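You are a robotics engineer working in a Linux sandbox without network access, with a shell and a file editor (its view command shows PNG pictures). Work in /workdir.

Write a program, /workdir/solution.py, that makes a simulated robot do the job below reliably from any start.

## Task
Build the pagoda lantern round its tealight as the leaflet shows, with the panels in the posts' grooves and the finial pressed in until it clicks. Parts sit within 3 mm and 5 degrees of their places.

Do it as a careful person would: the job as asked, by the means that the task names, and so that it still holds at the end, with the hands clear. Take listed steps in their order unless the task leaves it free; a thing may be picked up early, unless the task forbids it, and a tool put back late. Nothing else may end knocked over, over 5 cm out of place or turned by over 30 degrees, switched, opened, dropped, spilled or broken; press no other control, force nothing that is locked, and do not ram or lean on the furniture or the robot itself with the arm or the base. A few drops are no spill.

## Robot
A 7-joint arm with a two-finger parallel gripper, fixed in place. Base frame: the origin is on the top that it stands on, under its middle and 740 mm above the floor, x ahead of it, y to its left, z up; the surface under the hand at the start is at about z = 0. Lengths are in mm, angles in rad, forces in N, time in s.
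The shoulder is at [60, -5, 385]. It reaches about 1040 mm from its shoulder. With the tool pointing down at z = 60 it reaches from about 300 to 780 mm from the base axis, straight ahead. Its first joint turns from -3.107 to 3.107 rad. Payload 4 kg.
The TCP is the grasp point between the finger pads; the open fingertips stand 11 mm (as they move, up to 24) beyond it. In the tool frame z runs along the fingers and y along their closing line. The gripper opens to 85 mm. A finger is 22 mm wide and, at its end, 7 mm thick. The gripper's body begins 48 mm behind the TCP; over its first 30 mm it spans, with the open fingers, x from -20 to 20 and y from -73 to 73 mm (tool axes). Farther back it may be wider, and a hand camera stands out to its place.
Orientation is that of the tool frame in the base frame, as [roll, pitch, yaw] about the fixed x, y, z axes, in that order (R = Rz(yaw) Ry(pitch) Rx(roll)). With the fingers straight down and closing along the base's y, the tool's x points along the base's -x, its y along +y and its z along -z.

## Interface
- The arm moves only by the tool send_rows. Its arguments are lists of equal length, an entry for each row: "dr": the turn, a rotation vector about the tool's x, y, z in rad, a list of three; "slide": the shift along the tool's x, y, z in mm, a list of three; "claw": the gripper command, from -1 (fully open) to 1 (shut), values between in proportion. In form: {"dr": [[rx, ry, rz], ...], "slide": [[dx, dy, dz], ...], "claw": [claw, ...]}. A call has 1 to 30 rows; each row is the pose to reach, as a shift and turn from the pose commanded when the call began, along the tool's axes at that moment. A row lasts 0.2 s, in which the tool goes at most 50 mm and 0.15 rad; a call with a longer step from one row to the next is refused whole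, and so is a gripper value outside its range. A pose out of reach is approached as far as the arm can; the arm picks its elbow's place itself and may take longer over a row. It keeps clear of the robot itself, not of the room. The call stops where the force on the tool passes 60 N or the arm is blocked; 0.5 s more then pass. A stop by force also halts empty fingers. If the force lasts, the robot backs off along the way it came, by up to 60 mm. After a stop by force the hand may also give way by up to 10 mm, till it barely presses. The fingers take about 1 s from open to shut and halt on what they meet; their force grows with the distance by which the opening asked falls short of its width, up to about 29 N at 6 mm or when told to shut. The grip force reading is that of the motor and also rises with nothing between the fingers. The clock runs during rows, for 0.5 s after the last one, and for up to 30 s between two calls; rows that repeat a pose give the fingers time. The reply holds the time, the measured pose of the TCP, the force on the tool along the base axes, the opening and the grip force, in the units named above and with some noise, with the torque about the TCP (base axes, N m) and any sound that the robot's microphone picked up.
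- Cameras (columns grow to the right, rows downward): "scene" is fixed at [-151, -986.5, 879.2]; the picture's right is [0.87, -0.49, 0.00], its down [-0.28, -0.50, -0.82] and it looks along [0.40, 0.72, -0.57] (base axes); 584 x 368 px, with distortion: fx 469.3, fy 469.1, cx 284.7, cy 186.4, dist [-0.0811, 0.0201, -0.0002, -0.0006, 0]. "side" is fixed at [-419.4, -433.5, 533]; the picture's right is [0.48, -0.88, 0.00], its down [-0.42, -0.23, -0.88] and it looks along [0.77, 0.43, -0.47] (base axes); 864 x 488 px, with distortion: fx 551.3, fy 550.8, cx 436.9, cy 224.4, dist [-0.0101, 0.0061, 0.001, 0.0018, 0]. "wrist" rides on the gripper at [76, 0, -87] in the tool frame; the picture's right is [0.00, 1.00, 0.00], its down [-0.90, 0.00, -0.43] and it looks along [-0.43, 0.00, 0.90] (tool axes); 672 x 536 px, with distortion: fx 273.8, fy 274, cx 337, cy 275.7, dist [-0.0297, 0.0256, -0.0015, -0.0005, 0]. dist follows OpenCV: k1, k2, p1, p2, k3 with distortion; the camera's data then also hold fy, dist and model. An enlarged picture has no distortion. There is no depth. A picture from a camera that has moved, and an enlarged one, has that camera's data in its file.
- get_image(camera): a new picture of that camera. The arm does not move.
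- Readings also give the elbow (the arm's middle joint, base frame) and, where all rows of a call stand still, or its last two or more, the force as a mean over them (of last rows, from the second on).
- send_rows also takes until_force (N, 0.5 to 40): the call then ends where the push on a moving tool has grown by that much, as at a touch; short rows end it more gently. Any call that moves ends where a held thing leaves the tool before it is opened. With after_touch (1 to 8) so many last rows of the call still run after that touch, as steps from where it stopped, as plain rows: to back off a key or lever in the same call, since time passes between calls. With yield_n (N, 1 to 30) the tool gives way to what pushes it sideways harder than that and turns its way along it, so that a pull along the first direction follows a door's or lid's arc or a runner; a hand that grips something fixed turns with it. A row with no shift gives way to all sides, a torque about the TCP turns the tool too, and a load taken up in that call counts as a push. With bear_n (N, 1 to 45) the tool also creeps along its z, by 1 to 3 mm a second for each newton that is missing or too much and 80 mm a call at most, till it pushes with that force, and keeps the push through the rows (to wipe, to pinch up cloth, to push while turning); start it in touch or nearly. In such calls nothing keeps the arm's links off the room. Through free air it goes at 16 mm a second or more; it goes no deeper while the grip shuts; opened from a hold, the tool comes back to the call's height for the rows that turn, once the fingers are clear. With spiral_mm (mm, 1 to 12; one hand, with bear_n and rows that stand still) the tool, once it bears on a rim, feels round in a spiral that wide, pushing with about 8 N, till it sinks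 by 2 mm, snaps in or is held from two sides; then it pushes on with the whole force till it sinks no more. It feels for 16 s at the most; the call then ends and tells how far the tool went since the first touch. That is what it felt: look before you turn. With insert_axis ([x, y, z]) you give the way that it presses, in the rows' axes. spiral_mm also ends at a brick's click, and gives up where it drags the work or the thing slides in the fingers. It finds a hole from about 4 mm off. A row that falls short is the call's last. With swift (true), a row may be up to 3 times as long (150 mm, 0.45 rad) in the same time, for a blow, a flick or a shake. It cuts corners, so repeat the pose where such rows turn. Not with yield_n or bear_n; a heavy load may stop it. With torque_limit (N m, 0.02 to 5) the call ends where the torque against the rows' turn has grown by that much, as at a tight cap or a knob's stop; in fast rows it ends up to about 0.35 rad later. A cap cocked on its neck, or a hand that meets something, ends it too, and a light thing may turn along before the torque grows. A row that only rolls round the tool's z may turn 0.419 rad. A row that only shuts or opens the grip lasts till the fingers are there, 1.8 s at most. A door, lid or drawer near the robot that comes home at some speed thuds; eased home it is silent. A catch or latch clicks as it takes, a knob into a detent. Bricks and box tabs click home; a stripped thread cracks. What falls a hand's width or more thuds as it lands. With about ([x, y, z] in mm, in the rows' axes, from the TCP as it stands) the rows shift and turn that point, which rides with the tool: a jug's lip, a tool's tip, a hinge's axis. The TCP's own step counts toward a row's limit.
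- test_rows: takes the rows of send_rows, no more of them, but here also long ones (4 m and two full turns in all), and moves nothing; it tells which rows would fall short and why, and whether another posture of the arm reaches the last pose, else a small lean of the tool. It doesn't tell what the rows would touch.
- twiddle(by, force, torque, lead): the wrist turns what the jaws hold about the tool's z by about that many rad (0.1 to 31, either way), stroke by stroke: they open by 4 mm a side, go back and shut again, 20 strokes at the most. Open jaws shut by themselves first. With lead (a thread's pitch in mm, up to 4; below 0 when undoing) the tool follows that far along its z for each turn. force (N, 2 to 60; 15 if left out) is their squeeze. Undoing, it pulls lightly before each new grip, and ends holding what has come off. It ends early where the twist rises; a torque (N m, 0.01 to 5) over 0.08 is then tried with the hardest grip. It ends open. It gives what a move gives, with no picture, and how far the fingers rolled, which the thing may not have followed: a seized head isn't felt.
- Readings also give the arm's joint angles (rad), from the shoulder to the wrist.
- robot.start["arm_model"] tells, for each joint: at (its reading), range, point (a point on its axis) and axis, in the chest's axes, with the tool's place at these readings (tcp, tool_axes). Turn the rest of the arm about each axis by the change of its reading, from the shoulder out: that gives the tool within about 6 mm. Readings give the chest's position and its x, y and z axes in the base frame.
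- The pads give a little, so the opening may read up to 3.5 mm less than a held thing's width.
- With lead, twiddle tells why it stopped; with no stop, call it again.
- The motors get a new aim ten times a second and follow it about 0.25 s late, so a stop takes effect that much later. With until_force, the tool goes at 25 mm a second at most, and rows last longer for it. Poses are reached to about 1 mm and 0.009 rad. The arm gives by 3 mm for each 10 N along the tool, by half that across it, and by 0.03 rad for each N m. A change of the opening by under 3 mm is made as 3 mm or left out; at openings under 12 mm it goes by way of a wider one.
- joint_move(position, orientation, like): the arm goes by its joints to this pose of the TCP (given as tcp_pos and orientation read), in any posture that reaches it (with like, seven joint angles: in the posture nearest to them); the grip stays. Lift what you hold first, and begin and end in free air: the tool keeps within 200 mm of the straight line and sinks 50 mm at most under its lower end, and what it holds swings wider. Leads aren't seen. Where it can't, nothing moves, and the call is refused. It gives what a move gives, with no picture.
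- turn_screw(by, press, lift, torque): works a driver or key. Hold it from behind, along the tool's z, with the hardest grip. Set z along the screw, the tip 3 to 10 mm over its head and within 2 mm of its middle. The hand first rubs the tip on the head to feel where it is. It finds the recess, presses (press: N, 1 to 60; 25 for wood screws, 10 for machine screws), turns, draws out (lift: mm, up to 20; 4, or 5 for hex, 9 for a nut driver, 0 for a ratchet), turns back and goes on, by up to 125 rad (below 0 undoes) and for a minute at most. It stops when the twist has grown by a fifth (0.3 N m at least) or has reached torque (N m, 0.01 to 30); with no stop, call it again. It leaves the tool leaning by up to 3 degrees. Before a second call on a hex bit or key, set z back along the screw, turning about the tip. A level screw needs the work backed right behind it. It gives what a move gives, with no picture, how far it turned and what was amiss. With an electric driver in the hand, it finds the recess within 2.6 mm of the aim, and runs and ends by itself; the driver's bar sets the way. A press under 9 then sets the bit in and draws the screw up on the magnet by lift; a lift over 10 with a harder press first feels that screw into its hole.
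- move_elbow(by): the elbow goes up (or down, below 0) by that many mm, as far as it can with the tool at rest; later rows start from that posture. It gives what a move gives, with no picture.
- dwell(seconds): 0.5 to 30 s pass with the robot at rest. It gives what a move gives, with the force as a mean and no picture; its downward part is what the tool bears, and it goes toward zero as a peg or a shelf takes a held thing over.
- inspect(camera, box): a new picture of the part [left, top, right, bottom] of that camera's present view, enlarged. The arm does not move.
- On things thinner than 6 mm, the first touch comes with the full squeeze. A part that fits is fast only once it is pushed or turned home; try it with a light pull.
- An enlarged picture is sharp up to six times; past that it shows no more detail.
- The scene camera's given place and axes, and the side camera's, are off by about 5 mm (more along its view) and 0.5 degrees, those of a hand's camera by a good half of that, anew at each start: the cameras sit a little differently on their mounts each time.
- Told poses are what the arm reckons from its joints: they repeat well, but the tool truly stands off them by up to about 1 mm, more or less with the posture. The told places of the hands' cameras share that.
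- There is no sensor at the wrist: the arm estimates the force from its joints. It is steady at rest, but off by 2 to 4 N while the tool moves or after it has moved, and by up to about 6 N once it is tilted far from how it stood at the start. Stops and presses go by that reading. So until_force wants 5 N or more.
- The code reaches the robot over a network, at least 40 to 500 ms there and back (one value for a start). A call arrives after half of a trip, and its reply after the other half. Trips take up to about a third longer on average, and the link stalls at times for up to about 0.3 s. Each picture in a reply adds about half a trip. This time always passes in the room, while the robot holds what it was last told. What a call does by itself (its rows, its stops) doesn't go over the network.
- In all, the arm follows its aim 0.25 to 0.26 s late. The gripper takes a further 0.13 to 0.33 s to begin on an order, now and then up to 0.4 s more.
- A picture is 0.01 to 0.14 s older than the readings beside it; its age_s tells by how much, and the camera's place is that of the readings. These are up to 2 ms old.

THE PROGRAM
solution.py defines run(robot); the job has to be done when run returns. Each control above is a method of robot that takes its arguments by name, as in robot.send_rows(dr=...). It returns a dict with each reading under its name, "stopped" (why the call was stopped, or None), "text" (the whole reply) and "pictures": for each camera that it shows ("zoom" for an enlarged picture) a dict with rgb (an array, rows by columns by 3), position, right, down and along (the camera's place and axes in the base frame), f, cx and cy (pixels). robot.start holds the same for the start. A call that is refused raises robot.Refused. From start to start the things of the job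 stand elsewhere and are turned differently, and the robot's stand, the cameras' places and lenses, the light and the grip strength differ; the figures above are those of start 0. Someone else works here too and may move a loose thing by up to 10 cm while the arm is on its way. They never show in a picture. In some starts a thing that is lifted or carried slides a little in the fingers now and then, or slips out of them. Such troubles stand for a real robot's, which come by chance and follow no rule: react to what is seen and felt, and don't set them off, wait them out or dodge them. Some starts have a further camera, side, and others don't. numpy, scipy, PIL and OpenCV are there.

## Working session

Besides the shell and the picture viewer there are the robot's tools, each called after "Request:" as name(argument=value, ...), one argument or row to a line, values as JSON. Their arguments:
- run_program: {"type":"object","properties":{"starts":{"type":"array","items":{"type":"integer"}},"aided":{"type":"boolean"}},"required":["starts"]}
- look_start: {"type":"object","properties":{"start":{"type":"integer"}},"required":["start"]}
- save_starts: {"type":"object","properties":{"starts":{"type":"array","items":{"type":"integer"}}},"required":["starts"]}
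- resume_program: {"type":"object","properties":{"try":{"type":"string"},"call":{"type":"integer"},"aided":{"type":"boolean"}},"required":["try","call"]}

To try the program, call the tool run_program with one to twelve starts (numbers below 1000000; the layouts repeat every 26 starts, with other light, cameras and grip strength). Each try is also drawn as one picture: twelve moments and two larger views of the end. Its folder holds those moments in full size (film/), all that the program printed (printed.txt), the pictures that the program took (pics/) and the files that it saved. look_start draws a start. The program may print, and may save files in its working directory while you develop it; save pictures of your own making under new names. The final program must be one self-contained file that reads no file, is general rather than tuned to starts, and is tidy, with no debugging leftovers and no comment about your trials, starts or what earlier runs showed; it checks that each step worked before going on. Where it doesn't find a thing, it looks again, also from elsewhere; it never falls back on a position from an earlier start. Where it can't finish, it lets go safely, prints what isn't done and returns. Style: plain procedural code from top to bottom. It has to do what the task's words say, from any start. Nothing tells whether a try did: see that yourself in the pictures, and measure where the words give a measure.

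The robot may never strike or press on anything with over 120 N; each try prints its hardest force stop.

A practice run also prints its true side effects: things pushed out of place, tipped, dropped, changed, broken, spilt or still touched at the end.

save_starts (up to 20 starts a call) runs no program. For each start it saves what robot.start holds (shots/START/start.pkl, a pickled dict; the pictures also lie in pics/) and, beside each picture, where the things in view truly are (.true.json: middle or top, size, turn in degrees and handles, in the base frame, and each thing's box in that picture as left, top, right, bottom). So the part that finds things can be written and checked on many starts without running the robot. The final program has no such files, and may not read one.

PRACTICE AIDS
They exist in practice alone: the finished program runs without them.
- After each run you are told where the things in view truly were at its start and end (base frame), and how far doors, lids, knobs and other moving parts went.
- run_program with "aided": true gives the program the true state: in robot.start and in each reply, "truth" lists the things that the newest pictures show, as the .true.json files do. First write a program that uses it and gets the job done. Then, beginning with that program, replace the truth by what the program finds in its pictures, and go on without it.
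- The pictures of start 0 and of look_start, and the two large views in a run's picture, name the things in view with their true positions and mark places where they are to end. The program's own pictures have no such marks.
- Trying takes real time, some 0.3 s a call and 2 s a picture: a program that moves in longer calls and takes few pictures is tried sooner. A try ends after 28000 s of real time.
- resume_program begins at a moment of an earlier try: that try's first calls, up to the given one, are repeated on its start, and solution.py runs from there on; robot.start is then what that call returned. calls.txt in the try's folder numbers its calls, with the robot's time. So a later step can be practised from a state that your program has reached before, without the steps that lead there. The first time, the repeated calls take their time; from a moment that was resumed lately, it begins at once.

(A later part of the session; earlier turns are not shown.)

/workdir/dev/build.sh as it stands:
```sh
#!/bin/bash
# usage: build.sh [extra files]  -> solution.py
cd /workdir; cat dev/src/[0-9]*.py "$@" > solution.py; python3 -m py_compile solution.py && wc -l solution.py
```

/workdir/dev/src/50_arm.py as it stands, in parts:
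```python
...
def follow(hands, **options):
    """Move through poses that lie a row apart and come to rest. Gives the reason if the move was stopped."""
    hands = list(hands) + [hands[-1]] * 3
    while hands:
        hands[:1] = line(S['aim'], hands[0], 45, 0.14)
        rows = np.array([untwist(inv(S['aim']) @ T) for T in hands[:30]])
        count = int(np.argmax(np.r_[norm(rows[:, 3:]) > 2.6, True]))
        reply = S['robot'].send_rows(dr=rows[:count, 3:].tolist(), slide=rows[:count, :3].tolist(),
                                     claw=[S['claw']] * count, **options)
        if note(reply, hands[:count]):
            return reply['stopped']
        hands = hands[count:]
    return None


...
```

View /workdir/out/a.png

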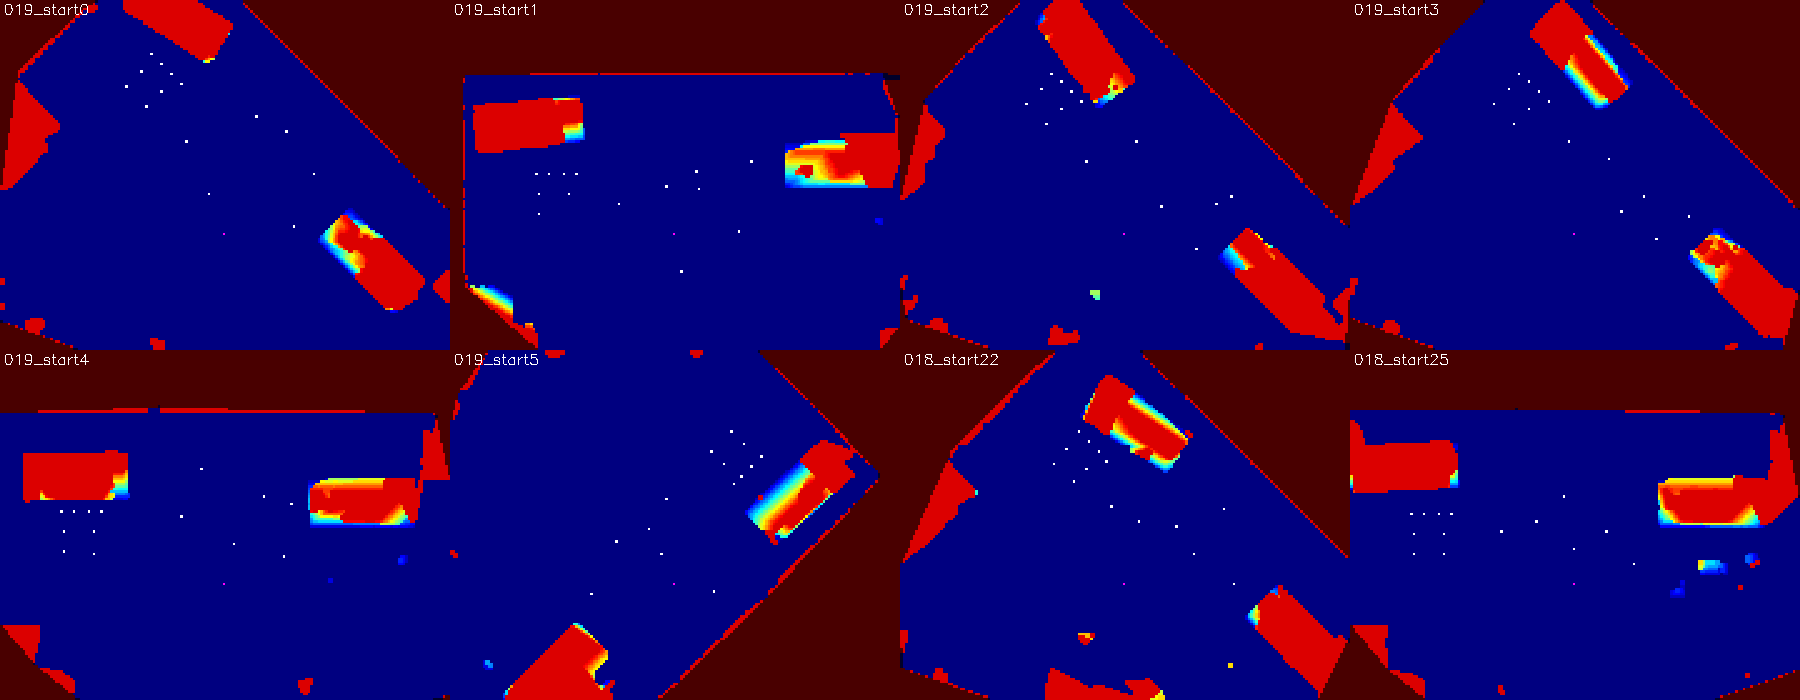

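Request:
run_program(
  starts=[0,1,2,4,6,7,8,9],
  aided=true,
)

```text
start 0: the program ran to its end; ended at 331 s after 148 calls; force stops 0; side effects: none; picture: runs/020_start0/film.png
truly, at the start (base frame, mm): lantern plinth middle [427.0, 152.0, 12.0], turned -95.0 degrees; battery tealight middle [302.0, -365.0, 17.0], turned -46.0 degrees; grooved post middle [775.0, 287.0, 66.0], turned -135.0 degrees; fretwork panel middle [651.0, 390.0, 57.0], turned -135.0 degrees; grooved post middle [737.0, 249.0, 66.0], turned -135.0 degrees; fretwork panel middle [572.0, 310.0, 57.0], turned -135.0 degrees; grooved post middle [699.0, 211.0, 66.0], turned -135.0 degrees; fretwork panel middle [708.0, 333.0, 57.0], turned -135.0 degrees; grooved post middle [660.0, 173.0, 66.0], turned -135.0 degrees; fretwork panel middle [629.0, 254.0, 57.0], turned -135.0 degrees; large roof middle [218.0, 61.0, 27.0], turned -138.0 degrees; upper storey middle [468.0, -255.0, 25.0], turned 151.0 degrees; small roof middle [89.0, -285.0, 23.0], turned -66.0 degrees; brass finial middle [533.0, -130.0, 10.0], turned 32.0 degrees
truly, at the end (base frame, mm): lantern plinth middle [427.0, 152.0, 12.0], turned -95.0 degrees; battery tealight middle [302.0, -365.0, 17.0], turned -46.0 degrees; grooved post middle [775.0, 287.0, 66.0], turned -135.0 degrees; fretwork panel middle [651.0, 390.0, 57.0], turned -135.0 degrees; grooved post middle [737.0, 249.0, 66.0], turned -135.0 degrees; fretwork panel middle [572.0, 310.0, 57.0], turned -135.0 degrees; grooved post middle [699.0, 211.0, 66.0], turned -135.0 degrees; fretwork panel middle [708.0, 333.0, 57.0], turned -135.0 degrees; grooved post middle [660.0, 173.0, 66.0], turned -135.0 degrees; fretwork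 panel middle [629.0, 254.0, 57.0], turned -135.0 degrees; large roof middle [218.0, 61.0, 27.0], turned -138.0 degrees; upper storey middle [468.0, -255.0, 25.0], turned 151.0 degrees; small roof middle [89.0, -285.0, 23.0], turned -66.0 degrees; brass finial middle [533.0, -130.0, 10.0], turned 32.0 degrees
Not done: tealight not in place

start 1: the program ran to its end; ended at 324 s after 155 calls; force stops 0; side effects: none; picture: runs/020_start1/film.png
truly, at the start (base frame, mm): lantern plinth middle [183.0, 224.0, 12.0], turned -3.0 degrees; battery tealight middle [311.0, -95.0, 17.0], turned 92.0 degrees; grooved post middle [295.0, 551.0, 66.0], turned -90.0 degrees; fretwork panel middle [135.0, 536.0, 57.0], turned -90.0 degrees; grooved post middle [295.0, 497.0, 66.0], turned -90.0 degrees; fretwork panel middle [135.0, 424.0, 57.0], turned -90.0 degrees; grooved post middle [295.0, 443.0, 66.0], turned -90.0 degrees; fretwork panel middle [215.0, 536.0, 57.0], turned -90.0 degrees; grooved post middle [295.0, 389.0, 66.0], turned -90.0 degrees; fretwork panel middle [215.0, 424.0, 57.0], turned -90.0 degrees; large roof middle [345.0, -306.0, 27.0], turned -178.0 degrees; upper storey middle [241.0, -97.0, 25.0], turned -57.0 degrees; small roof middle [73.0, -261.0, 23.0], turned -121.0 degrees; brass finial middle [251.0, 25.0, 10.0], turned -128.0 degrees
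truly, at the end (base frame, mm): lantern plinth middle [183.0, 224.0, 12.0], turned -3.0 degrees; battery tealight middle [312.0, -95.0, 17.0], turned 92.0 degrees; grooved post middle [295.0, 551.0, 66.0], turned -90.0 degrees; fretwork panel middle [135.0, 536.0, 57.0], turned -90.0 degrees; grooved post middle [295.0, 497.0, 66.0], turned -90.0 degrees; fretwork panel middle [135.0, 424.0, 57.0], turned -90.0 degrees; grooved post middle [295.0, 443.0, 66.0], turned -90.0 degrees; fretwork panel middle [215.0, 536.0, 57.0], turned -90.0 degrees; grooved post middle [295.0, 389.0, 66.0], turned -90.0 degrees; fretwork panel middle [215.0, 424.0, 57.0], turned -90.0 degrees; large roof middle [345.0, -306.0, 27.0], turned -178.0 degrees; upper storey middle [241.0, -97.0, 25.0], turned -57.0 degrees; small roof middle [73.0, -261.0, 23.0], turned -121.0 degrees; brass finial middle [251.0, 25.0, 10.0], turned -128.0 degrees
Not done: tealight not in place

start 2: the program ran to its end; ended at 349 s after 152 calls; force stops 0; side effects: none; picture: runs/020_start2/film.png
truly, at the start (base frame, mm): lantern plinth middle [348.0, 153.0, 12.0], turned -79.0 degrees; battery tealight middle [165.0, -152.0, 17.0], turned 157.0 degrees; grooved post middle [704.0, 287.0, 66.0], turned -135.0 degrees; fretwork panel middle [581.0, 390.0, 57.0], turned -135.0 degrees; grooved post middle [666.0, 249.0, 66.0], turned -135.0 degrees; fretwork panel middle [501.0, 310.0, 57.0], turned -135.0 degrees; grooved post middle [628.0, 211.0, 66.0], turned -135.0 degrees; fretwork panel middle [637.0, 333.0, 57.0], turned -135.0 degrees; grooved post middle [590.0, 173.0, 66.0], turned -135.0 degrees; fretwork panel middle [558.0, 254.0, 57.0], turned -135.0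 degrees; large roof middle [426.0, -51.0, 27.0], turned 50.0 degrees; upper storey middle [208.0, -428.0, 25.0], turned -38.0 degrees; small roof middle [4.0, -290.0, 23.0], turned -13.0 degrees; brass finial middle [178.0, -368.0, 10.0], turned 174.0 degrees; leaflet middle [784.0, 152.0, 133.0], turned -144.0 degrees
truly, at the end (base frame, mm): lantern plinth middle [348.0, 153.0, 12.0], turned -79.0 degrees; battery tealight middle [165.0, -154.0, 17.0], turned 158.0 degrees; grooved post middle [704.0, 287.0, 66.0], turned -135.0 degrees; fretwork panel middle [581.0, 390.0, 57.0], turned -135.0 degrees; grooved post middle [666.0, 249.0, 66.0], turned -135.0 degrees; fretwork panel middle [501.0, 310.0, 57.0], turned -135.0 degrees; grooved post middle [628.0, 211.0, 66.0], turned -135.0 degrees; fretwork panel middle [637.0, 333.0, 57.0], turned -135.0 degrees; grooved post middle [590.0, 173.0, 66.0], turned -135.0 degrees; fretwork panel middle [558.0, 254.0, 57.0], turned -135.0 degrees; large roof middle [426.0, -51.0, 27.0], turned 50.0 degrees; upper storey middle [208.0, -428.0, 25.0], turned -38.0 degrees; small roof middle [4.0, -290.0, 23.0], turned -13.0 degrees; brass finial middle [178.0, -368.0, 10.0], turned 174.0 degrees
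Not done: tealight not in place

start 4: the program ran to its end; ended at 379 s after 159 calls; force stops 0; side effects: none; picture: runs/020_start4/film.png
truly, at the start (base frame, mm): lantern plinth middle [327.0, 166.0, 12.0], turned -65.0 degrees; battery tealight middle [521.0, 95.0, 17.0], turned -8.0 degrees; grooved post middle [345.0, 651.0, 66.0], turned -90.0 degrees; fretwork panel middle [185.0, 636.0, 57.0], turned -90.0 degrees; grooved post middle [345.0, 597.0, 66.0], turned -90.0 degrees; fretwork panel middle [185.0, 524.0, 57.0], turned -90.0 degrees; grooved post middle [345.0, 543.0, 66.0], turned -90.0 degrees; fretwork panel middle [265.0, 636.0, 57.0], turned -90.0 degrees; grooved post middle [345.0, 489.0, 66.0], turned -90.0 degrees; fretwork panel middle [265.0, 524.0, 57.0], turned -90.0 degrees; large roof middle [223.0, -38.0, 27.0], turned -97.0 degrees; upper storey middle [378.0, -273.0, 25.0], turned 156.0 degrees; small roof middle [172.0, -236.0, 23.0], turned -105.0 degrees; brass finial middle [410.0, -165.0, 10.0], turned -43.0 degrees; leaflet middle [486.0, 591.0, 133.0], turned -89.0 degrees
truly, at the end (base frame, mm): lantern plinth middle [327.0, 166.0, 12.0], turned -65.0 degrees; battery tealight middle [521.0, 93.0, 17.0], turned -9.0 degrees; grooved post middle [345.0, 651.0, 66.0], turned -90.0 degrees; fretwork panel middle [185.0, 636.0, 57.0], turned -90.0 degrees; grooved post middle [345.0, 597.0, 66.0], turned -90.0 degrees; fretwork panel middle [185.0, 524.0, 57.0], turned -90.0 degrees; grooved post middle [345.0, 543.0, 66.0], turned -90.0 degrees; fretwork panel middle [265.0, 636.0, 57.0], turned -90.0 degrees; grooved post middle [345.0, 489.0, 66.0], turned -90.0 degrees; fretwork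 panel middle [265.0, 524.0, 57.0], turned -90.0 degrees; large roof middle [223.0, -38.0, 27.0], turned -97.0 degrees; upper storey middle [378.0, -273.0, 25.0], turned 156.0 degrees; small roof middle [172.0, -236.0, 23.0], turned -105.0 degrees; brass finial middle [410.0, -165.0, 10.0], turned -43.0 degrees
Not done: tealight not in place

start 6: the program ran to its end; ended at 340 s after 149 calls; force stops 0; side effects: none; picture: runs/020_start6/film.png
truly, at the start (base frame, mm): lantern plinth middle [348.0, 103.0, 12.0], turned 5.0 degrees; battery tealight middle [394.0, -322.0, 17.0], turned -29.0 degrees; grooved post middle [704.0, 216.0, 66.0], turned -135.0 degrees; fretwork panel middle [581.0, 319.0, 57.0], turned -135.0 degrees; grooved post middle [666.0, 178.0, 66.0], turned -135.0 degrees; fretwork panel middle [501.0, 240.0, 57.0], turned -135.0 degrees; grooved post middle [628.0, 140.0, 66.0], turned -135.0 degrees; fretwork panel middle [637.0, 262.0, 57.0], turned -135.0 degrees; grooved post middle [590.0, 102.0, 66.0], turned -135.0 degrees; fretwork panel middle [558.0, 183.0, 57.0], turned -135.0 degrees; large roof middle [125.0, -218.0, 27.0], turned -127.0 degrees; upper storey middle [251.0, -50.0, 25.0], turned -121.0 degrees; small roof middle [29.0, -402.0, 23.0], turned 55.0 degrees; brass finial middle [243.0, -337.0, 10.0], turned 7.0 degrees; leaflet middle [783.0, -75.0, 133.0], turned -129.0 degrees
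truly, at the end (base frame, mm): lantern plinth middle [348.0, 103.0, 12.0], turned 5.0 degrees; battery tealight middle [394.0, -323.0, 17.0], turned -30.0 degrees; grooved post middle [704.0, 216.0, 66.0], turned -135.0 degrees; fretwork panel middle [581.0, 319.0, 57.0], turned -135.0 degrees; grooved post middle [666.0, 178.0, 66.0], turned -135.0 degrees; fretwork panel middle [501.0, 240.0, 57.0], turned -135.0 degrees; grooved post middle [628.0, 140.0, 66.0], turned -135.0 degrees; fretwork panel middle [637.0, 262.0, 57.0], turned -135.0 degrees; grooved post middle [590.0, 102.0, 66.0], turned -135.0 degrees; fretwork panel middle [558.0, 183.0, 57.0], turned -135.0 degrees; large roof middle [125.0, -218.0, 27.0], turned -127.0 degrees; upper storey middle [251.0, -50.0, 25.0], turned -121.0 degrees; small roof middle [29.0, -402.0, 23.0], turned 55.0 degrees; brass finial middle [243.0, -337.0, 10.0], turned 7.0 degrees
Not done: tealight not in place

start 7: the program ran to its end; ended at 326 s after 141 calls; force stops 0; side effects: none; picture: runs/020_start7/film.png
truly, at the start (base frame, mm): lantern plinth middle [320.0, 136.0, 12.0], turned -164.0 degrees; battery tealight middle [537.0, -82.0, 17.0], turned 12.0 degrees; grooved post middle [345.0, 451.0, 66.0], turned -90.0 degrees; fretwork panel middle [185.0, 436.0, 57.0], turned -90.0 degrees; grooved post middle [345.0, 397.0, 66.0], turned -90.0 degrees; fretwork panel middle [185.0, 324.0, 57.0], turned -90.0 degrees; grooved post middle [345.0, 343.0, 66.0], turned -90.0 degrees; fretwork panel middle [265.0, 436.0, 57.0], turned -90.0 degrees; grooved post middle [345.0, 289.0, 66.0], turned -90.0 degrees; fretwork panel middle [265.0, 324.0, 57.0], turned -90.0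 degrees; large roof middle [138.0, -227.0, 27.0], turned -53.0 degrees; upper storey middle [329.0, -170.0, 25.0], turned 64.0 degrees; small roof middle [414.0, -445.0, 23.0], turned -105.0 degrees; brass finial middle [432.0, -93.0, 10.0], turned 16.0 degrees; leaflet middle [551.0, 366.0, 133.0], turned -92.0 degrees
truly, at the end (base frame, mm): lantern plinth middle [320.0, 136.0, 12.0], turned -164.0 degrees; battery tealight middle [537.0, -83.0, 17.0], turned 11.0 degrees; grooved post middle [345.0, 451.0, 66.0], turned -90.0 degrees; fretwork panel middle [185.0, 436.0, 57.0], turned -90.0 degrees; grooved post middle [345.0, 397.0, 66.0], turned -90.0 degrees; fretwork panel middle [185.0, 324.0, 57.0], turned -90.0 degrees; grooved post middle [345.0, 343.0, 66.0], turned -90.0 degrees; fretwork panel middle [265.0, 436.0, 57.0], turned -90.0 degrees; grooved post middle [345.0, 289.0, 66.0], turned -90.0 degrees; fretwork panel middle [265.0, 324.0, 57.0], turned -90.0 degrees; large roof middle [138.0, -227.0, 27.0], turned -53.0 degrees; upper storey middle [329.0, -170.0, 25.0], turned 64.0 degrees; small roof middle [414.0, -445.0, 23.0], turned -105.0 degrees; brass finial middle [432.0, -93.0, 10.0], turned 16.0 degrees
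Not done: tealight not in place

start 8: the program ran to its end; ended at 354 s after 145 calls; force stops 0; side effects: none; picture: runs/020_start8/film.png
truly, at the start (base frame, mm): lantern plinth middle [448.0, 142.0, 12.0], turned 130.0 degrees; battery tealight middle [300.0, -233.0, 17.0], turned -52.0 degrees; grooved post middle [704.0, 287.0, 66.0], turned -135.0 degrees; fretwork panel middle [581.0, 390.0, 57.0], turned -135.0 degrees; grooved post middle [666.0, 249.0, 66.0], turned -135.0 degrees; fretwork panel middle [501.0, 310.0, 57.0], turned -135.0 degrees; grooved post middle [628.0, 211.0, 66.0], turned -135.0 degrees; fretwork panel middle [637.0, 333.0, 57.0], turned -135.0 degrees; grooved post middle [590.0, 173.0, 66.0], turned -135.0 degrees; fretwork panel middle [558.0, 254.0, 57.0], turned -135.0 degrees; large roof middle [337.0, -58.0, 27.0], turned -49.0 degrees; upper storey middle [184.0, -133.0, 25.0], turned 60.0 degrees; small roof middle [49.0, -315.0, 23.0], turned -110.0 degrees; brass finial middle [250.0, 50.0, 10.0], turned -123.0 degrees
truly, at the end (base frame, mm): lantern plinth middle [448.0, 142.0, 12.0], turned 130.0 degrees; battery tealight middle [300.0, -234.0, 17.0], turned -53.0 degrees; grooved post middle [704.0, 287.0, 66.0], turned -135.0 degrees; fretwork panel middle [581.0, 390.0, 57.0], turned -135.0 degrees; grooved post middle [666.0, 249.0, 66.0], turned -135.0 degrees; fretwork panel middle [501.0, 310.0, 57.0], turned -135.0 degrees; grooved post middle [628.0, 211.0, 66.0], turned -135.0 degrees; fretwork panel middle [637.0, 333.0, 57.0], turned -135.0 degrees; grooved post middle [590.0, 173.0, 66.0], turned -135.0 degrees; fretwork panel middle [558.0, 254.0, 57.0], turned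 -135.0 degrees; large roof middle [337.0, -58.0, 27.0], turned -49.0 degrees; upper storey middle [184.0, -133.0, 25.0], turned 60.0 degrees; small roof middle [49.0, -315.0, 23.0], turned -110.0 degrees; brass finial middle [250.0, 50.0, 10.0], turned -123.0 degrees
Not done: tealight not in place

start 9: the program ran to its end; ended at 397 s after 153 calls; force stops 0; side effects: none; picture: runs/020_start9/film.png
truly, at the start (base frame, mm): lantern plinth middle [358.0, 143.0, 12.0], turned -80.0 degrees; battery tealight middle [301.0, -401.0, 17.0], turned 24.0 degrees; grooved post middle [704.0, 216.0, 66.0], turned -135.0 degrees; fretwork panel middle [581.0, 319.0, 57.0], turned -135.0 degrees; grooved post middle [666.0, 178.0, 66.0], turned -135.0 degrees; fretwork panel middle [501.0, 240.0, 57.0], turned -135.0 degrees; grooved post middle [628.0, 140.0, 66.0], turned -135.0 degrees; fretwork panel middle [637.0, 262.0, 57.0], turned -135.0 degrees; grooved post middle [590.0, 102.0, 66.0], turned -135.0 degrees; fretwork panel middle [558.0, 183.0, 57.0], turned -135.0 degrees; large roof middle [471.0, -169.0, 27.0], turned 150.0 degrees; upper storey middle [251.0, -120.0, 25.0], turned -51.0 degrees; small roof middle [20.0, -250.0, 23.0], turned -113.0 degrees; brass finial middle [350.0, -238.0, 10.0], turned -20.0 degrees
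truly, at the end (base frame, mm): lantern plinth middle [358.0, 143.0, 12.0], turned -80.0 degrees; battery tealight middle [301.0, -401.0, 17.0], turned 24.0 degrees; grooved post middle [704.0, 216.0, 66.0], turned -135.0 degrees; fretwork panel middle [581.0, 319.0, 57.0], turned -135.0 degrees; grooved post middle [666.0, 178.0, 66.0], turned -135.0 degrees; fretwork panel middle [501.0, 240.0, 57.0], turned -135.0 degrees; grooved post middle [628.0, 140.0, 66.0], turned -135.0 degrees; fretwork panel middle [637.0, 262.0, 57.0], turned -135.0 degrees; grooved post middle [590.0, 102.0, 66.0], turned -135.0 degrees; fretwork panel middle [558.0, 183.0, 57.0], turned -135.0 degrees; large roof middle [471.0, -169.0, 27.0], turned 150.0 degrees; upper storey middle [251.0, -120.0, 25.0], turned -51.0 degrees; small roof middle [20.0, -250.0, 23.0], turned -113.0 degrees; brass finial middle [350.0, -238.0, 10.0], turned -20.0 degrees
Not done: tealight not in place
```

```bash
cd /workdir; for s in 0 1 4 7; do grep -h "\] open\|\] gap" runs/020_start$s/log.txt | head -4 | cut -c1-60 | tr '\n' ' '; echo; done; python3 - <<'EOF'
import re,glob,numpy as np
for f in sorted(glob.glob('/workdir/runs/020_*/joints.txt')):
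    Q=[np.array(re.findall(r'\[(.*?)\]',l)[1].split(),float) for l in open(f)]; Q=np.array(Q)
    print(f[-18:-11],'q3 max',np.abs(Q[5:,2]).max(),'q2 min',Q[5:,1].min(),'joint_moves',open(f).read().count('joint_move'), 'first',Q[0][:3],Q[2][:3])
EOF
grep -c "examine" runs/020_*/log.txt | tr '\n' ' '; sort -k3 -n /tmp/free.log | tail -1
```

```text
[87 195 25] open 48.4 [88 196 25] gap 38.0 0.7 [ 0.03  0.17 -0.21] [95 210 26] open 47.5 [96 212 26] gap 38.0 2.6 [ 0.38  0.09 -0.27] 
[93 203 27] open 48.4 [94 204 27] gap 38.0 1.5 [-0.16 -0.32  0.06] [101 217 27] open 48.9 [102 219 27] gap 38.0 3.5 [ 0.27 -0.07 -0.05] 
[98 243 27] open 48.5 [99 245 27] gap 37.6 0.5 [-0.24  0.64 -0.18] [106 258 28] open 48.5 [107 260 28] gap 37.6 0.5 [-0.19  0.2  -0.47] 
[80 186 25] open 48.4 [81 188 25] gap 37.2 0.3 [0.04 0.29 0.35] [88 203 26] open 48.4 [89 205 26] gap 37.2 0.3 [0.06 0.23 0.06] 
_start0 q3 max 0.96 q2 min 0.16 joint_moves 7 first [0.12 0.27 0.64] [-0.46  0.38  0.4 ]
_start1 q3 max 1.36 q2 min 0.08 joint_moves 5 first [ 1.46  0.28 -0.44] [-0.74  0.38  0.39]
_start2 q3 max 1.24 q2 min 0.13 joint_moves 7 first [-0.2   0.3  -0.61] [ 0.47  0.4  -0.4 ]
_start4 q3 max 1.14 q2 min 0.09 joint_moves 6 first [ 0.23  0.27 -0.37] [ 0.51  0.39 -0.33]
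_start6 q3 max 1.7 q2 min 0.12 joint_moves 6 first [ 0.16  0.28 -0.42] [ 0.51  0.39 -0.33]
_start7 q3 max 1.47 q2 min 0.07 joint_moves 7 first [-0.13  0.3  -0.6 ] [ 0.46  0.39 -0.4 ]
_start8 q3 max 1.02 q2 min 0.16 joint_moves 5 first [0.98 0.25 0.09] [-0.61  0.4   0.57]
_start9 q3 max 1.72 q2 min 0.16 joint_moves 6 first [ 0.31  0.26 -0.33] [0.75 0.36 0.  ]
runs/020_start0/log.txt:15 runs/020_start1/log.txt:21 runs/020_start2/log.txt:15 runs/020_start4/log.txt:20 runs/020_start6/log.txt:16 runs/020_start7/log.txt:16 runs/020_start8/log.txt:16 runs/020_start9/log.txt:17 Mem:            3984        2937         668          13         604        1047
```

```bash
cd /workdir; awk 'NR>22' runs/020_start9/joints.txt | sed 's/  */ /g; s/send_rows//' | awk 'NR<=34' | cut -c1-80; cat > /tmp/x.py <<'EOF'


def run(robot):
    def ask(g):
        c = 1 - g / 42.5
        r = robot.send_rows(dr=[[0, 0, 0]] * 4, slide=[[0, 0, 0]] * 4, claw=[c] * 4)
        return r['finger_gap'], r['grasp_force']
    for g in (37, 36.5, 36, 35.5, 35, 34, 33, 37):
        print(g, ask(g), ask(g), ask(46))
EOF
dev/build.sh /tmp/x.py
```

```text
38  [403. 166. 128.] [ 0.57 0.76 0.19 1.81 -0.16 0.85 0.16] 85.3 0.0
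40  [364. 73. 173.] [ 0.49 0.48 0.56 2.28 -0.78 0.62 -0.75] 85.3 0.0
42  [352. 174. 187.] [ 1.45 0.79 0.95 1.98 -0.3 0.89 -1.85] 85.3 0.1
44  [ 413. -196. 341.] [ 0.04 0.34 0.74 1.75 -0.25 1.15 1.26] 85.3 0.2
45  [ 413. -196. 232.] [-0.81 0.47 0.2 2.18 -1.1 0.8 2.4 ] 85.3 0.1
48  [ 165. -296. 235.] [-0.23 0.47 1.24 2.24 -0.57 0.76 -0.21] 85.3 0.0
49  [ 42. -263. 236.] [-0.3 1. 1.66 2.22 -0.64 1.1 -1.18] 85.3 0.0
52  [ 535. -171. 342.] [ 0.2 0.65 0.98 1.4 -0.53 1.37 -0.26] 85.3 0.0
53  [609. 253. 270.] [ 0.92 0.65 0.77 1.69 -0.84 0.64 0.68] 85.3 0.0
57  [529. 175. 270.] [ 0.93 0.44 0.77 2.03 -0.82 0.46 0.77] 85.3 0.1
64  [ 187. -400. 341.] [-0.48 0.51 1.18 1.71 -0.5 1.26 0.51] 85.3 0.0
65  [ -81. -358. 280.] [-0.81 0.31 1.41 2.35 -0.97 0.47 1.01] 85.3 0.0
68  [ 490. -290. 341.] [-0.1 0.66 0.92 1.35 -0.52 1.38 0.41] 85.3 0.1
69  [641. 174. 277.] [ 0.85 0.69 0.91 1.66 -0.92 0.74 0.73] 85.3 0.1
72  [151. 297. 244.] [ 1.12 0.35 0.22 2.12 -0.5 0.92 2.31] 85.3 0.0
73  [ 95. 260. 238.] [ 1.1 0.36 0.08 2.19 -0.44 0.94 2.6 ] 85.3 0.1
76  [ 237. -144. 237.] [-0.53 0.37 0.75 2.29 -0.6 1.04 2.92] 85.3 0.1
79  [ 272. -393. 229.] [-0.72 0.61 0.92 2.04 -1.16 1.02 2.18] 85.3 0.1
83  [ 272. -394. 199.] [-0.76 0.67 0.86 2.06 -1.25 0.99 2.27] 85.3 0.0
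85  [ 168. -326. 223.] [-0.87 0.48 1.01 2.35 -1.17 0.94 2.44] 85.3 0.0
88  [ 168. -326. 223.] [-0.87 0.48 1.01 2.35 -1.17 0.94 2.44] 48.4 0.1
89  [ 305. -408. 66.] [-0.53 1.28 1.08 1.45 -1.01 1.37 0.58] 48.4 0.1
91  [ 305. -408. 66.] [-0.53 1.28 1.08 1.45 -1.01 1.37 0.58] 48.4 0.1
92  [ 300. -399. 32.] [-0.53 1.32 1.03 1.48 -1.05 1.3 0.61] 48.4 0.1
93  [ 300. -400. 32.] [-0.53 1.32 1.03 1.48 -1.05 1.3 0.61] 38.0 1.5
94  [ 300. -399. 32.] [-0.53 1.32 1.03 1.48 -1.05 1.3 0.61] 47.6 0.0
95  [ 304. -409. 66.] [-0.54 1.28 1.07 1.44 -1.01 1.37 0.59] 47.6 0.0
96  [ 304. -409. 66.] [-0.54 1.28 1.07 1.44 -1.01 1.37 0.59] 47.6 0.1
97  [ 308. -407. 67.] [-0.47 1.26 1.05 1.46 -0.93 1.29 0.88] 47.6 0.1
99  [ 307. -407. 67.] [-0.48 1.26 1.05 1.45 -0.93 1.29 0.88] 47.6 0.1
100  [ 300. -400. 33.] [-0.48 1.31 1.01 1.48 -0.96 1.22 0.91] 47.6 0.1
101  [ 300. -400. 33.] [-0.48 1.31 1.01 1.49 -0.96 1.22 0.91] 38.0 3.1
102  [ 300. -400. 33.] [-0.48 1.31 1.01 1.49 -0.96 1.22 0.91] 48.4 0.0
103  [ 307. -407. 67.] [-0.47 1.26 1.05 1.46 -0.93 1.29 0.87] 48.4 0.1
1742 solution.py
```

Request:
resume_program(
  try="020_start4",
  call=98,
)

```text
start 4: the program ran to its end; ended at 287 s after 24 calls; force stops 0; side effects: none; picture: runs/021_start4/film.png
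truly, at the start (base frame, mm): lantern plinth middle [327.0, 166.0, 12.0], turned -65.0 degrees; battery tealight middle [521.0, 95.0, 17.0], turned -8.0 degrees; grooved post middle [345.0, 651.0, 66.0], turned -90.0 degrees; fretwork panel middle [185.0, 636.0, 57.0], turned -90.0 degrees; grooved post middle [345.0, 597.0, 66.0], turned -90.0 degrees; fretwork panel middle [185.0, 524.0, 57.0], turned -90.0 degrees; grooved post middle [345.0, 543.0, 66.0], turned -90.0 degrees; fretwork panel middle [265.0, 636.0, 57.0], turned -90.0 degrees; grooved post middle [345.0, 489.0, 66.0], turned -90.0 degrees; fretwork panel middle [265.0, 524.0, 57.0], turned -90.0 degrees; large roof middle [223.0, -38.0, 27.0], turned -97.0 degrees; upper storey middle [378.0, -273.0, 25.0], turned 156.0 degrees; small roof middle [172.0, -236.0, 23.0], turned -105.0 degrees; brass finial middle [410.0, -165.0, 10.0], turned -43.0 degrees; leaflet middle [486.0, 591.0, 133.0], turned -89.0 degrees
truly, at the end (base frame, mm): lantern plinth middle [327.0, 166.0, 12.0], turned -65.0 degrees; battery tealight middle [521.0, 94.0, 17.0], turned -8.0 degrees; grooved post middle [345.0, 651.0, 66.0], turned -90.0 degrees; fretwork panel middle [185.0, 636.0, 57.0], turned -90.0 degrees; grooved post middle [345.0, 597.0, 66.0], turned -90.0 degrees; fretwork panel middle [185.0, 524.0, 57.0], turned -90.0 degrees; grooved post middle [345.0, 543.0, 66.0], turned -90.0 degrees; fretwork panel middle [265.0, 636.0, 57.0], turned -90.0 degrees; grooved post middle [345.0, 489.0, 66.0], turned -90.0 degrees; fretwork panel middle [265.0, 524.0, 57.0], turned -90.0 degrees; large roof middle [223.0, -38.0, 27.0], turned -97.0 degrees; upper storey middle [378.0, -273.0, 25.0], turned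 156.0 degrees; small roof middle [172.0, -236.0, 23.0], turned -105.0 degrees; brass finial middle [410.0, -165.0, 10.0], turned -43.0 degrees
37 (37.6, 0.7) (37.6, 0.8) (46.4, 0.1)
36.5 (37.6, 3.0) (37.6, 3.3) (46.4, 0.0)
36 (42.8, 1.0) (37.2, 2.0) (46.1, 0.0)
35.5 (37.2, 5.6) (37.2, 5.0) (46.8, 0.0)
35 (37.2, 7.5) (37.2, 7.1) (46.4, 0.1)
34 (36.7, 13.3) (36.7, 13.9) (46.1, 0.2)
33 (36.7, 17.8) (36.7, 17.5) (46.1, 0.0)
37 (37.2, 1.0) (37.2, 2.1) (46.1, 0.1)
```

```bash
cd /workdir; wc -l dev/src/*.py; cat dev/build.sh
```

```text
   71 dev/src/10_base.py
  150 dev/src/20_models.py
  299 dev/src/30_vision.py
   88 dev/src/40_room.py
  234 dev/src/50_arm.py
   74 dev/src/55_spot.py
  213 dev/src/60_find.py
  343 dev/src/70_handle.py
  179 dev/src/80_run.py
   82 dev/src/89_log.py
 1733 total
#!/bin/bash
# usage: build.sh [extra files]  -> solution.py
cd /workdir; cat dev/src/[0-9]*.py "$@" > solution.py; python3 -m py_compile solution.py && wc -l solution.py
```

```bash
cd /workdir; cat dev/src/10_base.py dev/src/20_models.py
```

```text
"""Build the pagoda lantern: tealight, posts, panels, large roof, upper storey, small roof, finial.

Lengths are in mm and angles in degrees unless a name says otherwise. A pose is a 4 x 4 matrix in
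the base frame. A part's own frame has its origin in the middle of its foot and z upward.
"""
import cv2
import numpy as np
from scipy import ndimage, optimize
from scipy.spatial.transform import Rotation

S = {}


# ---------------------------------------------------------------- poses

def pose(x=0.0, y=0.0, z=0.0, yaw=0.0, pitch=0.0, roll=0.0):
    T = np.eye(4)
    T[:3, :3] = Rotation.from_euler('xyz', [roll, pitch, yaw], degrees=True).as_matrix()
    T[:3, 3] = x, y, z
    return T


def twist(d):
    """The pose of a shift d[:3] and a rotation vector d[3:] in rad."""
    T = np.eye(4)
    T[:3, :3] = Rotation.from_rotvec(d[3:]).as_matrix()
    T[:3, 3] = d[:3]
    return T


def untwist(T):
    return np.r_[T[:3, 3], Rotation.from_matrix(T[:3, :3]).as_rotvec()]


def inv(T):
    return np.linalg.inv(T)


def apply(T, points):
    return np.asarray(points, float) @ T[:3, :3].T + T[:3, 3]


def shifted(T, d):
    T = T.copy()
    T[:3, 3] += d
    return T


def raised(T, dz):
    return shifted(T, (0, 0, dz))


def heading(v):
    return float(np.degrees(np.arctan2(v[1], v[0])))


def wrap(angle, period=360.0):
    return (angle + period / 2) % period - period / 2


def norm(v):
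    return np.linalg.norm(v, axis=-1)


def tilt(T):
    return float(np.degrees(np.arccos(np.clip(T[2, 2], -1, 1))))


def hand_pose(point, yaw, lean):
    """Fingers down, the camera's side toward yaw; a positive lean lowers the camera's side."""
    return pose(*point, yaw, lean, 180)


# ---------------------------------------------------------------- the kit's shapes
# An edge is a row: point, direction, the normals of its two faces, its rounding, and its kind.
# PLAIN edges show as a change of shade, OUTLINE edges also change colour where they bound the
# part in the picture, RIM edges always change colour toward their second face, and SMOOTH
# edges show only where they bound the part.

PLAIN, OUTLINE, RIM, SMOOTH = range(4)
X, Y, Z = np.eye(3)

PLINTH_TOP, SOCKET_AT, SOCKET_FLOOR, RECESS_FLOOR = 24.0, 44.1, 8.0, 18.0
POST_LENGTH, PANEL_WIDTH, PANEL_HEIGHT = 116.0, 79.0, 98.0
RACK_FLOOR, RACK_TOP = 8.0, 26.0
FINIAL_BALL = 21.3


def edge(points, face_a, face_b, kind, step=2.0, rounding=0.0):
    points = np.array(points, float)
    along = np.r_[0, np.cumsum(norm(np.diff(points, axis=0)))]
    count = max(1, int(round(along[-1] / step)))
    ends = np.array([np.interp(np.linspace(0, along[-1], count + 1), along, c) for c in points.T]).T
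    way = np.diff(ends, axis=0)
    rest = np.r_[face_a, face_b, rounding, kind]
    return np.hstack([(ends[1:] + ends[:-1]) / 2, way / norm(way)[:, None], np.tile(rest, (count, 1))])


def repeated(rows, times):
    """The edges together with their copies turned round the part's axis."""
    rows = np.vstack(rows)
    copies = []
    for k in range(times):
        copy = rows.copy()
        copy[:, :12] = apply(pose(yaw=360.0 * k / times), rows[:, :12].reshape(-1, 3)).reshape(-1, 12)
        copies.append(copy)
    return np.vstack(copies)


def moved(rows, d):
    return rows + np.r_[d, np.zeros(11)]


def square(half, z, face_a, face_b, kind, step=2.0, rounding=0.0):
    end = half - 0.8
    return repeated([edge([(half, -end, z), (half, end, z)], face_a, face_b, kind, step, rounding)], 4)


def circle(radius, z, face_a, face_b, kind, count, rounding=0.0):
    return repeated([edge([(radius, -0.1, z), (radius, 0.1, z)], face_a, face_b, kind, 1, rounding)], count)


def block(half_x, half_y, low, high, x=0.0, y=0.0):
    """A box as its middle and half sizes."""
    return np.array([x, y, (low + high) / 2, half_x, half_y, (high - low) / 2])


def plinth_model():
    socket = moved(square(8.5, PLINTH_TOP, Z, -X, RIM, 1.5), (SOCKET_AT, SOCKET_AT, 0))
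    return dict(edges=np.vstack([square(68, PLINTH_TOP, Z, X, RIM, 3), repeated([socket], 4),
                                 circle(20.15, PLINTH_TOP, Z, -X, RIM, 40)]),
                solids=[block(68, 68, 0, PLINTH_TOP)], colour='pale', turns=4)


def tealight_model(top=17.0, radius=19.0):
    flame = [(22.5, 3.75), (24.5, 3.65), (26.5, 3.2), (28.5, 2.55), (30.5, 1.8), (32.3, 0.95)]
    side = edge([(radius, 0, 1.5), (radius, 0, top - 1)], *[pose(yaw=a)[:3, 0] for a in (-3.75, 3.75)], SMOOTH, 1.5)
    return dict(edges=np.vstack([circle(radius, top, Z, X, OUTLINE, 72), circle(radius, 0.8, -Z, X, OUTLINE, 72),
                                 circle(17, top, Z, Z, PLAIN, 36), repeated([side], 48)]),
                balls=np.array(flame), solids=[block(13.4, 13.4, 0, top - 1)],
                hull=[block(19, 8, 0, top), block(8, 19, 0, top), block(15, 15, 0, top), block(4, 4, top, 33)],
                colour='pale', turns=0)


def post_model(rounding=0.9):
    rows = [edge([(8, 8, 2), (8, 8, POST_LENGTH - 2)], X, Y, OUTLINE, 2.5, rounding)]
    for z, face in ((POST_LENGTH, Z), (0, -Z)):
        for s in (1, -1):
            rows.append(edge([(8, 3 * s, z), (8, 7 * s, z)], face, X, OUTLINE, 0.7, rounding))
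            rows.append(edge([(4.8, 2 * s, z), (7, 2 * s, z)], face, -s * Y, PLAIN, 0.8, rounding))
        rows.append(edge([(4.05, -1.5, z), (4.05, 1.5, z)], face, X, PLAIN, 0.75))
    corners = [block(2.6, 2.6, 0.4, POST_LENGTH - 0.4, 5 * a, 5 * b) for a in (1, -1) for b in (1, -1)]
    return dict(edges=repeated(rows, 4), solids=corners + [block(4, 4, 0, POST_LENGTH)],
                hull=[block(8, 8, 0, POST_LENGTH)], colour='navy', turns=4)


def panel_model():
    w, h, t = PANEL_WIDTH / 2, PANEL_HEIGHT, 1.5
    rows = []
    for z, face in ((h, Z), (0, -Z)):
        rows.append(edge([(1 - w, t, z), (w - 1, t, z)], face, Y, OUTLINE, 2))
        rows.append(edge([(w, -1.1, z), (w, 1.1, z)], face, X, OUTLINE, 0.3))
    for s in (1, -1):
        rows.append(edge([(w, s * t, 1), (w, s * t, h - 1)], X, s * Y, OUTLINE, 2.5))
    return dict(edges=repeated(rows, 2), solids=[block(w, t, 0, h)], colour='pale', turns=2)


def roof_model(half, eave, sweep, neck, top, collar, hole, flare, lip, bevel=0.6, power=3.0):
    """half, eave, sweep: the eaves' half width, height and rise at the corners; neck, top, collar:
    the collar's foot, top and half width; hole, flare: its opening's half width and chamfer."""
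    u = np.linspace(-0.98, 0.98, 25)
    line = np.c_[np.full(25, half), half * u, eave + sweep * np.abs(u) ** power]
    rows = [edge(line, Z, X, RIM, half / 25),
            edge([(collar, collar, neck + 1), (collar, collar, top - 1)], X, Y, PLAIN, 2)]
    edges = np.vstack([repeated(rows, 4), square(collar, top, Z, X, PLAIN, collar / 8, bevel),
                       square(collar, neck, X, X, PLAIN, collar / 6),
                       square(hole, top - flare, Z, -X, RIM, max(hole / 8, 0.8))])
    steps = [block(collar + f * (half - collar), collar + f * (half - collar), eave - 2, eave + g * (neck - eave))
             for f, g in ((0.15, 0.7), (0.35, 0.4), (0.6, 0.15))]
    opening = hole + flare
    walls = [block((collar - opening) / 2, collar - 0.3, neck, top - 0.3, s * (collar + opening) / 2 - 0.3 * s)
             for s in (1, -1)]
    walls += [w[[1, 0, 2, 4, 3, 5]] for w in walls]
    return dict(edges=edges, solids=steps + walls + [block(half - 0.5, half - 0.5, eave - 2.5, eave - 0.5)],
                hull=steps + [block(half, half, eave - 3, eave + sweep), block(collar, collar, 0, top),
                              block(lip, lip, 0, eave)], colour='pale', turns=4)


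def storey_model(bevel=1.2):
    slope = (X + Z) / np.sqrt(2)
    rows = [edge([(21, 21, 2.5), (21, 21, 47.5)], X, Y, OUTLINE)]
    rings = [square(21 - bevel, 50, Z, slope, OUTLINE), square(21, 50 - bevel, slope, X, OUTLINE),
             square(21 - bevel, 0, -Z, slope * (1, 1, -1), OUTLINE), square(21, bevel, slope * (1, 1, -1), X, OUTLINE)]
    return dict(edges=np.vstack([repeated(rows, 4)] + rings),
                solids=[block(21, 21, bevel, 50 - bevel), block(21 - bevel, 21 - bevel, 0, 50)],
                colour='pale', turns=4)


def finial_model():
    """The finial is turned on a lathe: its outline is that of a chain of balls (height, radius)."""
    balls = [(4.2, 4), (5.6, 4), (7, 4), (FINIAL_BALL, 10.8), (36.4, 6.8), (41.3, 3.5), (43, 2.8), (44.8, 2), (47, 1.05)]
    return dict(edges=np.vstack([circle(8, 10.1, -Z, X, OUTLINE, 36), circle(2.7, 0, -Z, X, OUTLINE, 16)]),
                balls=np.array(balls, float), solids=[block(5.6, 5.6, 10.3, 14)],
                hull=[block(4, 4, 0, 10), block(9, 9, 10, 31), block(5, 5, 31, 47)], colour='gold', turns=0)


def holder_model():
    """The wooden block with a hole that is screwed to the table."""
    return dict(edges=np.vstack([square(24, 20, Z, X, PLAIN), circle(4.8, 20, Z, -X, PLAIN, 24)]),
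                solids=[block(24, 24, 0, 20)], colour='pit', turns=4)


MODELS = {'plinth': plinth_model(), 'tealight': tealight_model(), 'post': post_model(), 'panel': panel_model(),
          'large roof': roof_model(78, 11, 8.5, 39, 54, 27, 21.5, 0.6, 58.5, 0.0),
          'upper storey': storey_model(),
          'small roof': roof_model(52, 10, 6, 31, 45, 12, 4.25, 1.7, 27.5, 0.3),
          'finial': finial_model(), 'holder': holder_model()}
POLE = block(48, 48, 0, 1200, -35, 180)
STAND = [block(98, 177, 68, 101, 22, 43), block(50, 50, 0, 440, 60, 0), POLE,
         block(108, 50, 0, 68), block(50, 108, 0, 68), block(85, 85, 0, 68)]
KIT = {'plinth': 1, 'large roof': 1, 'small roof': 1, 'panel': 4, 'post': 4, 'upper storey': 1, 'tealight': 1, 'finial': 1}
```

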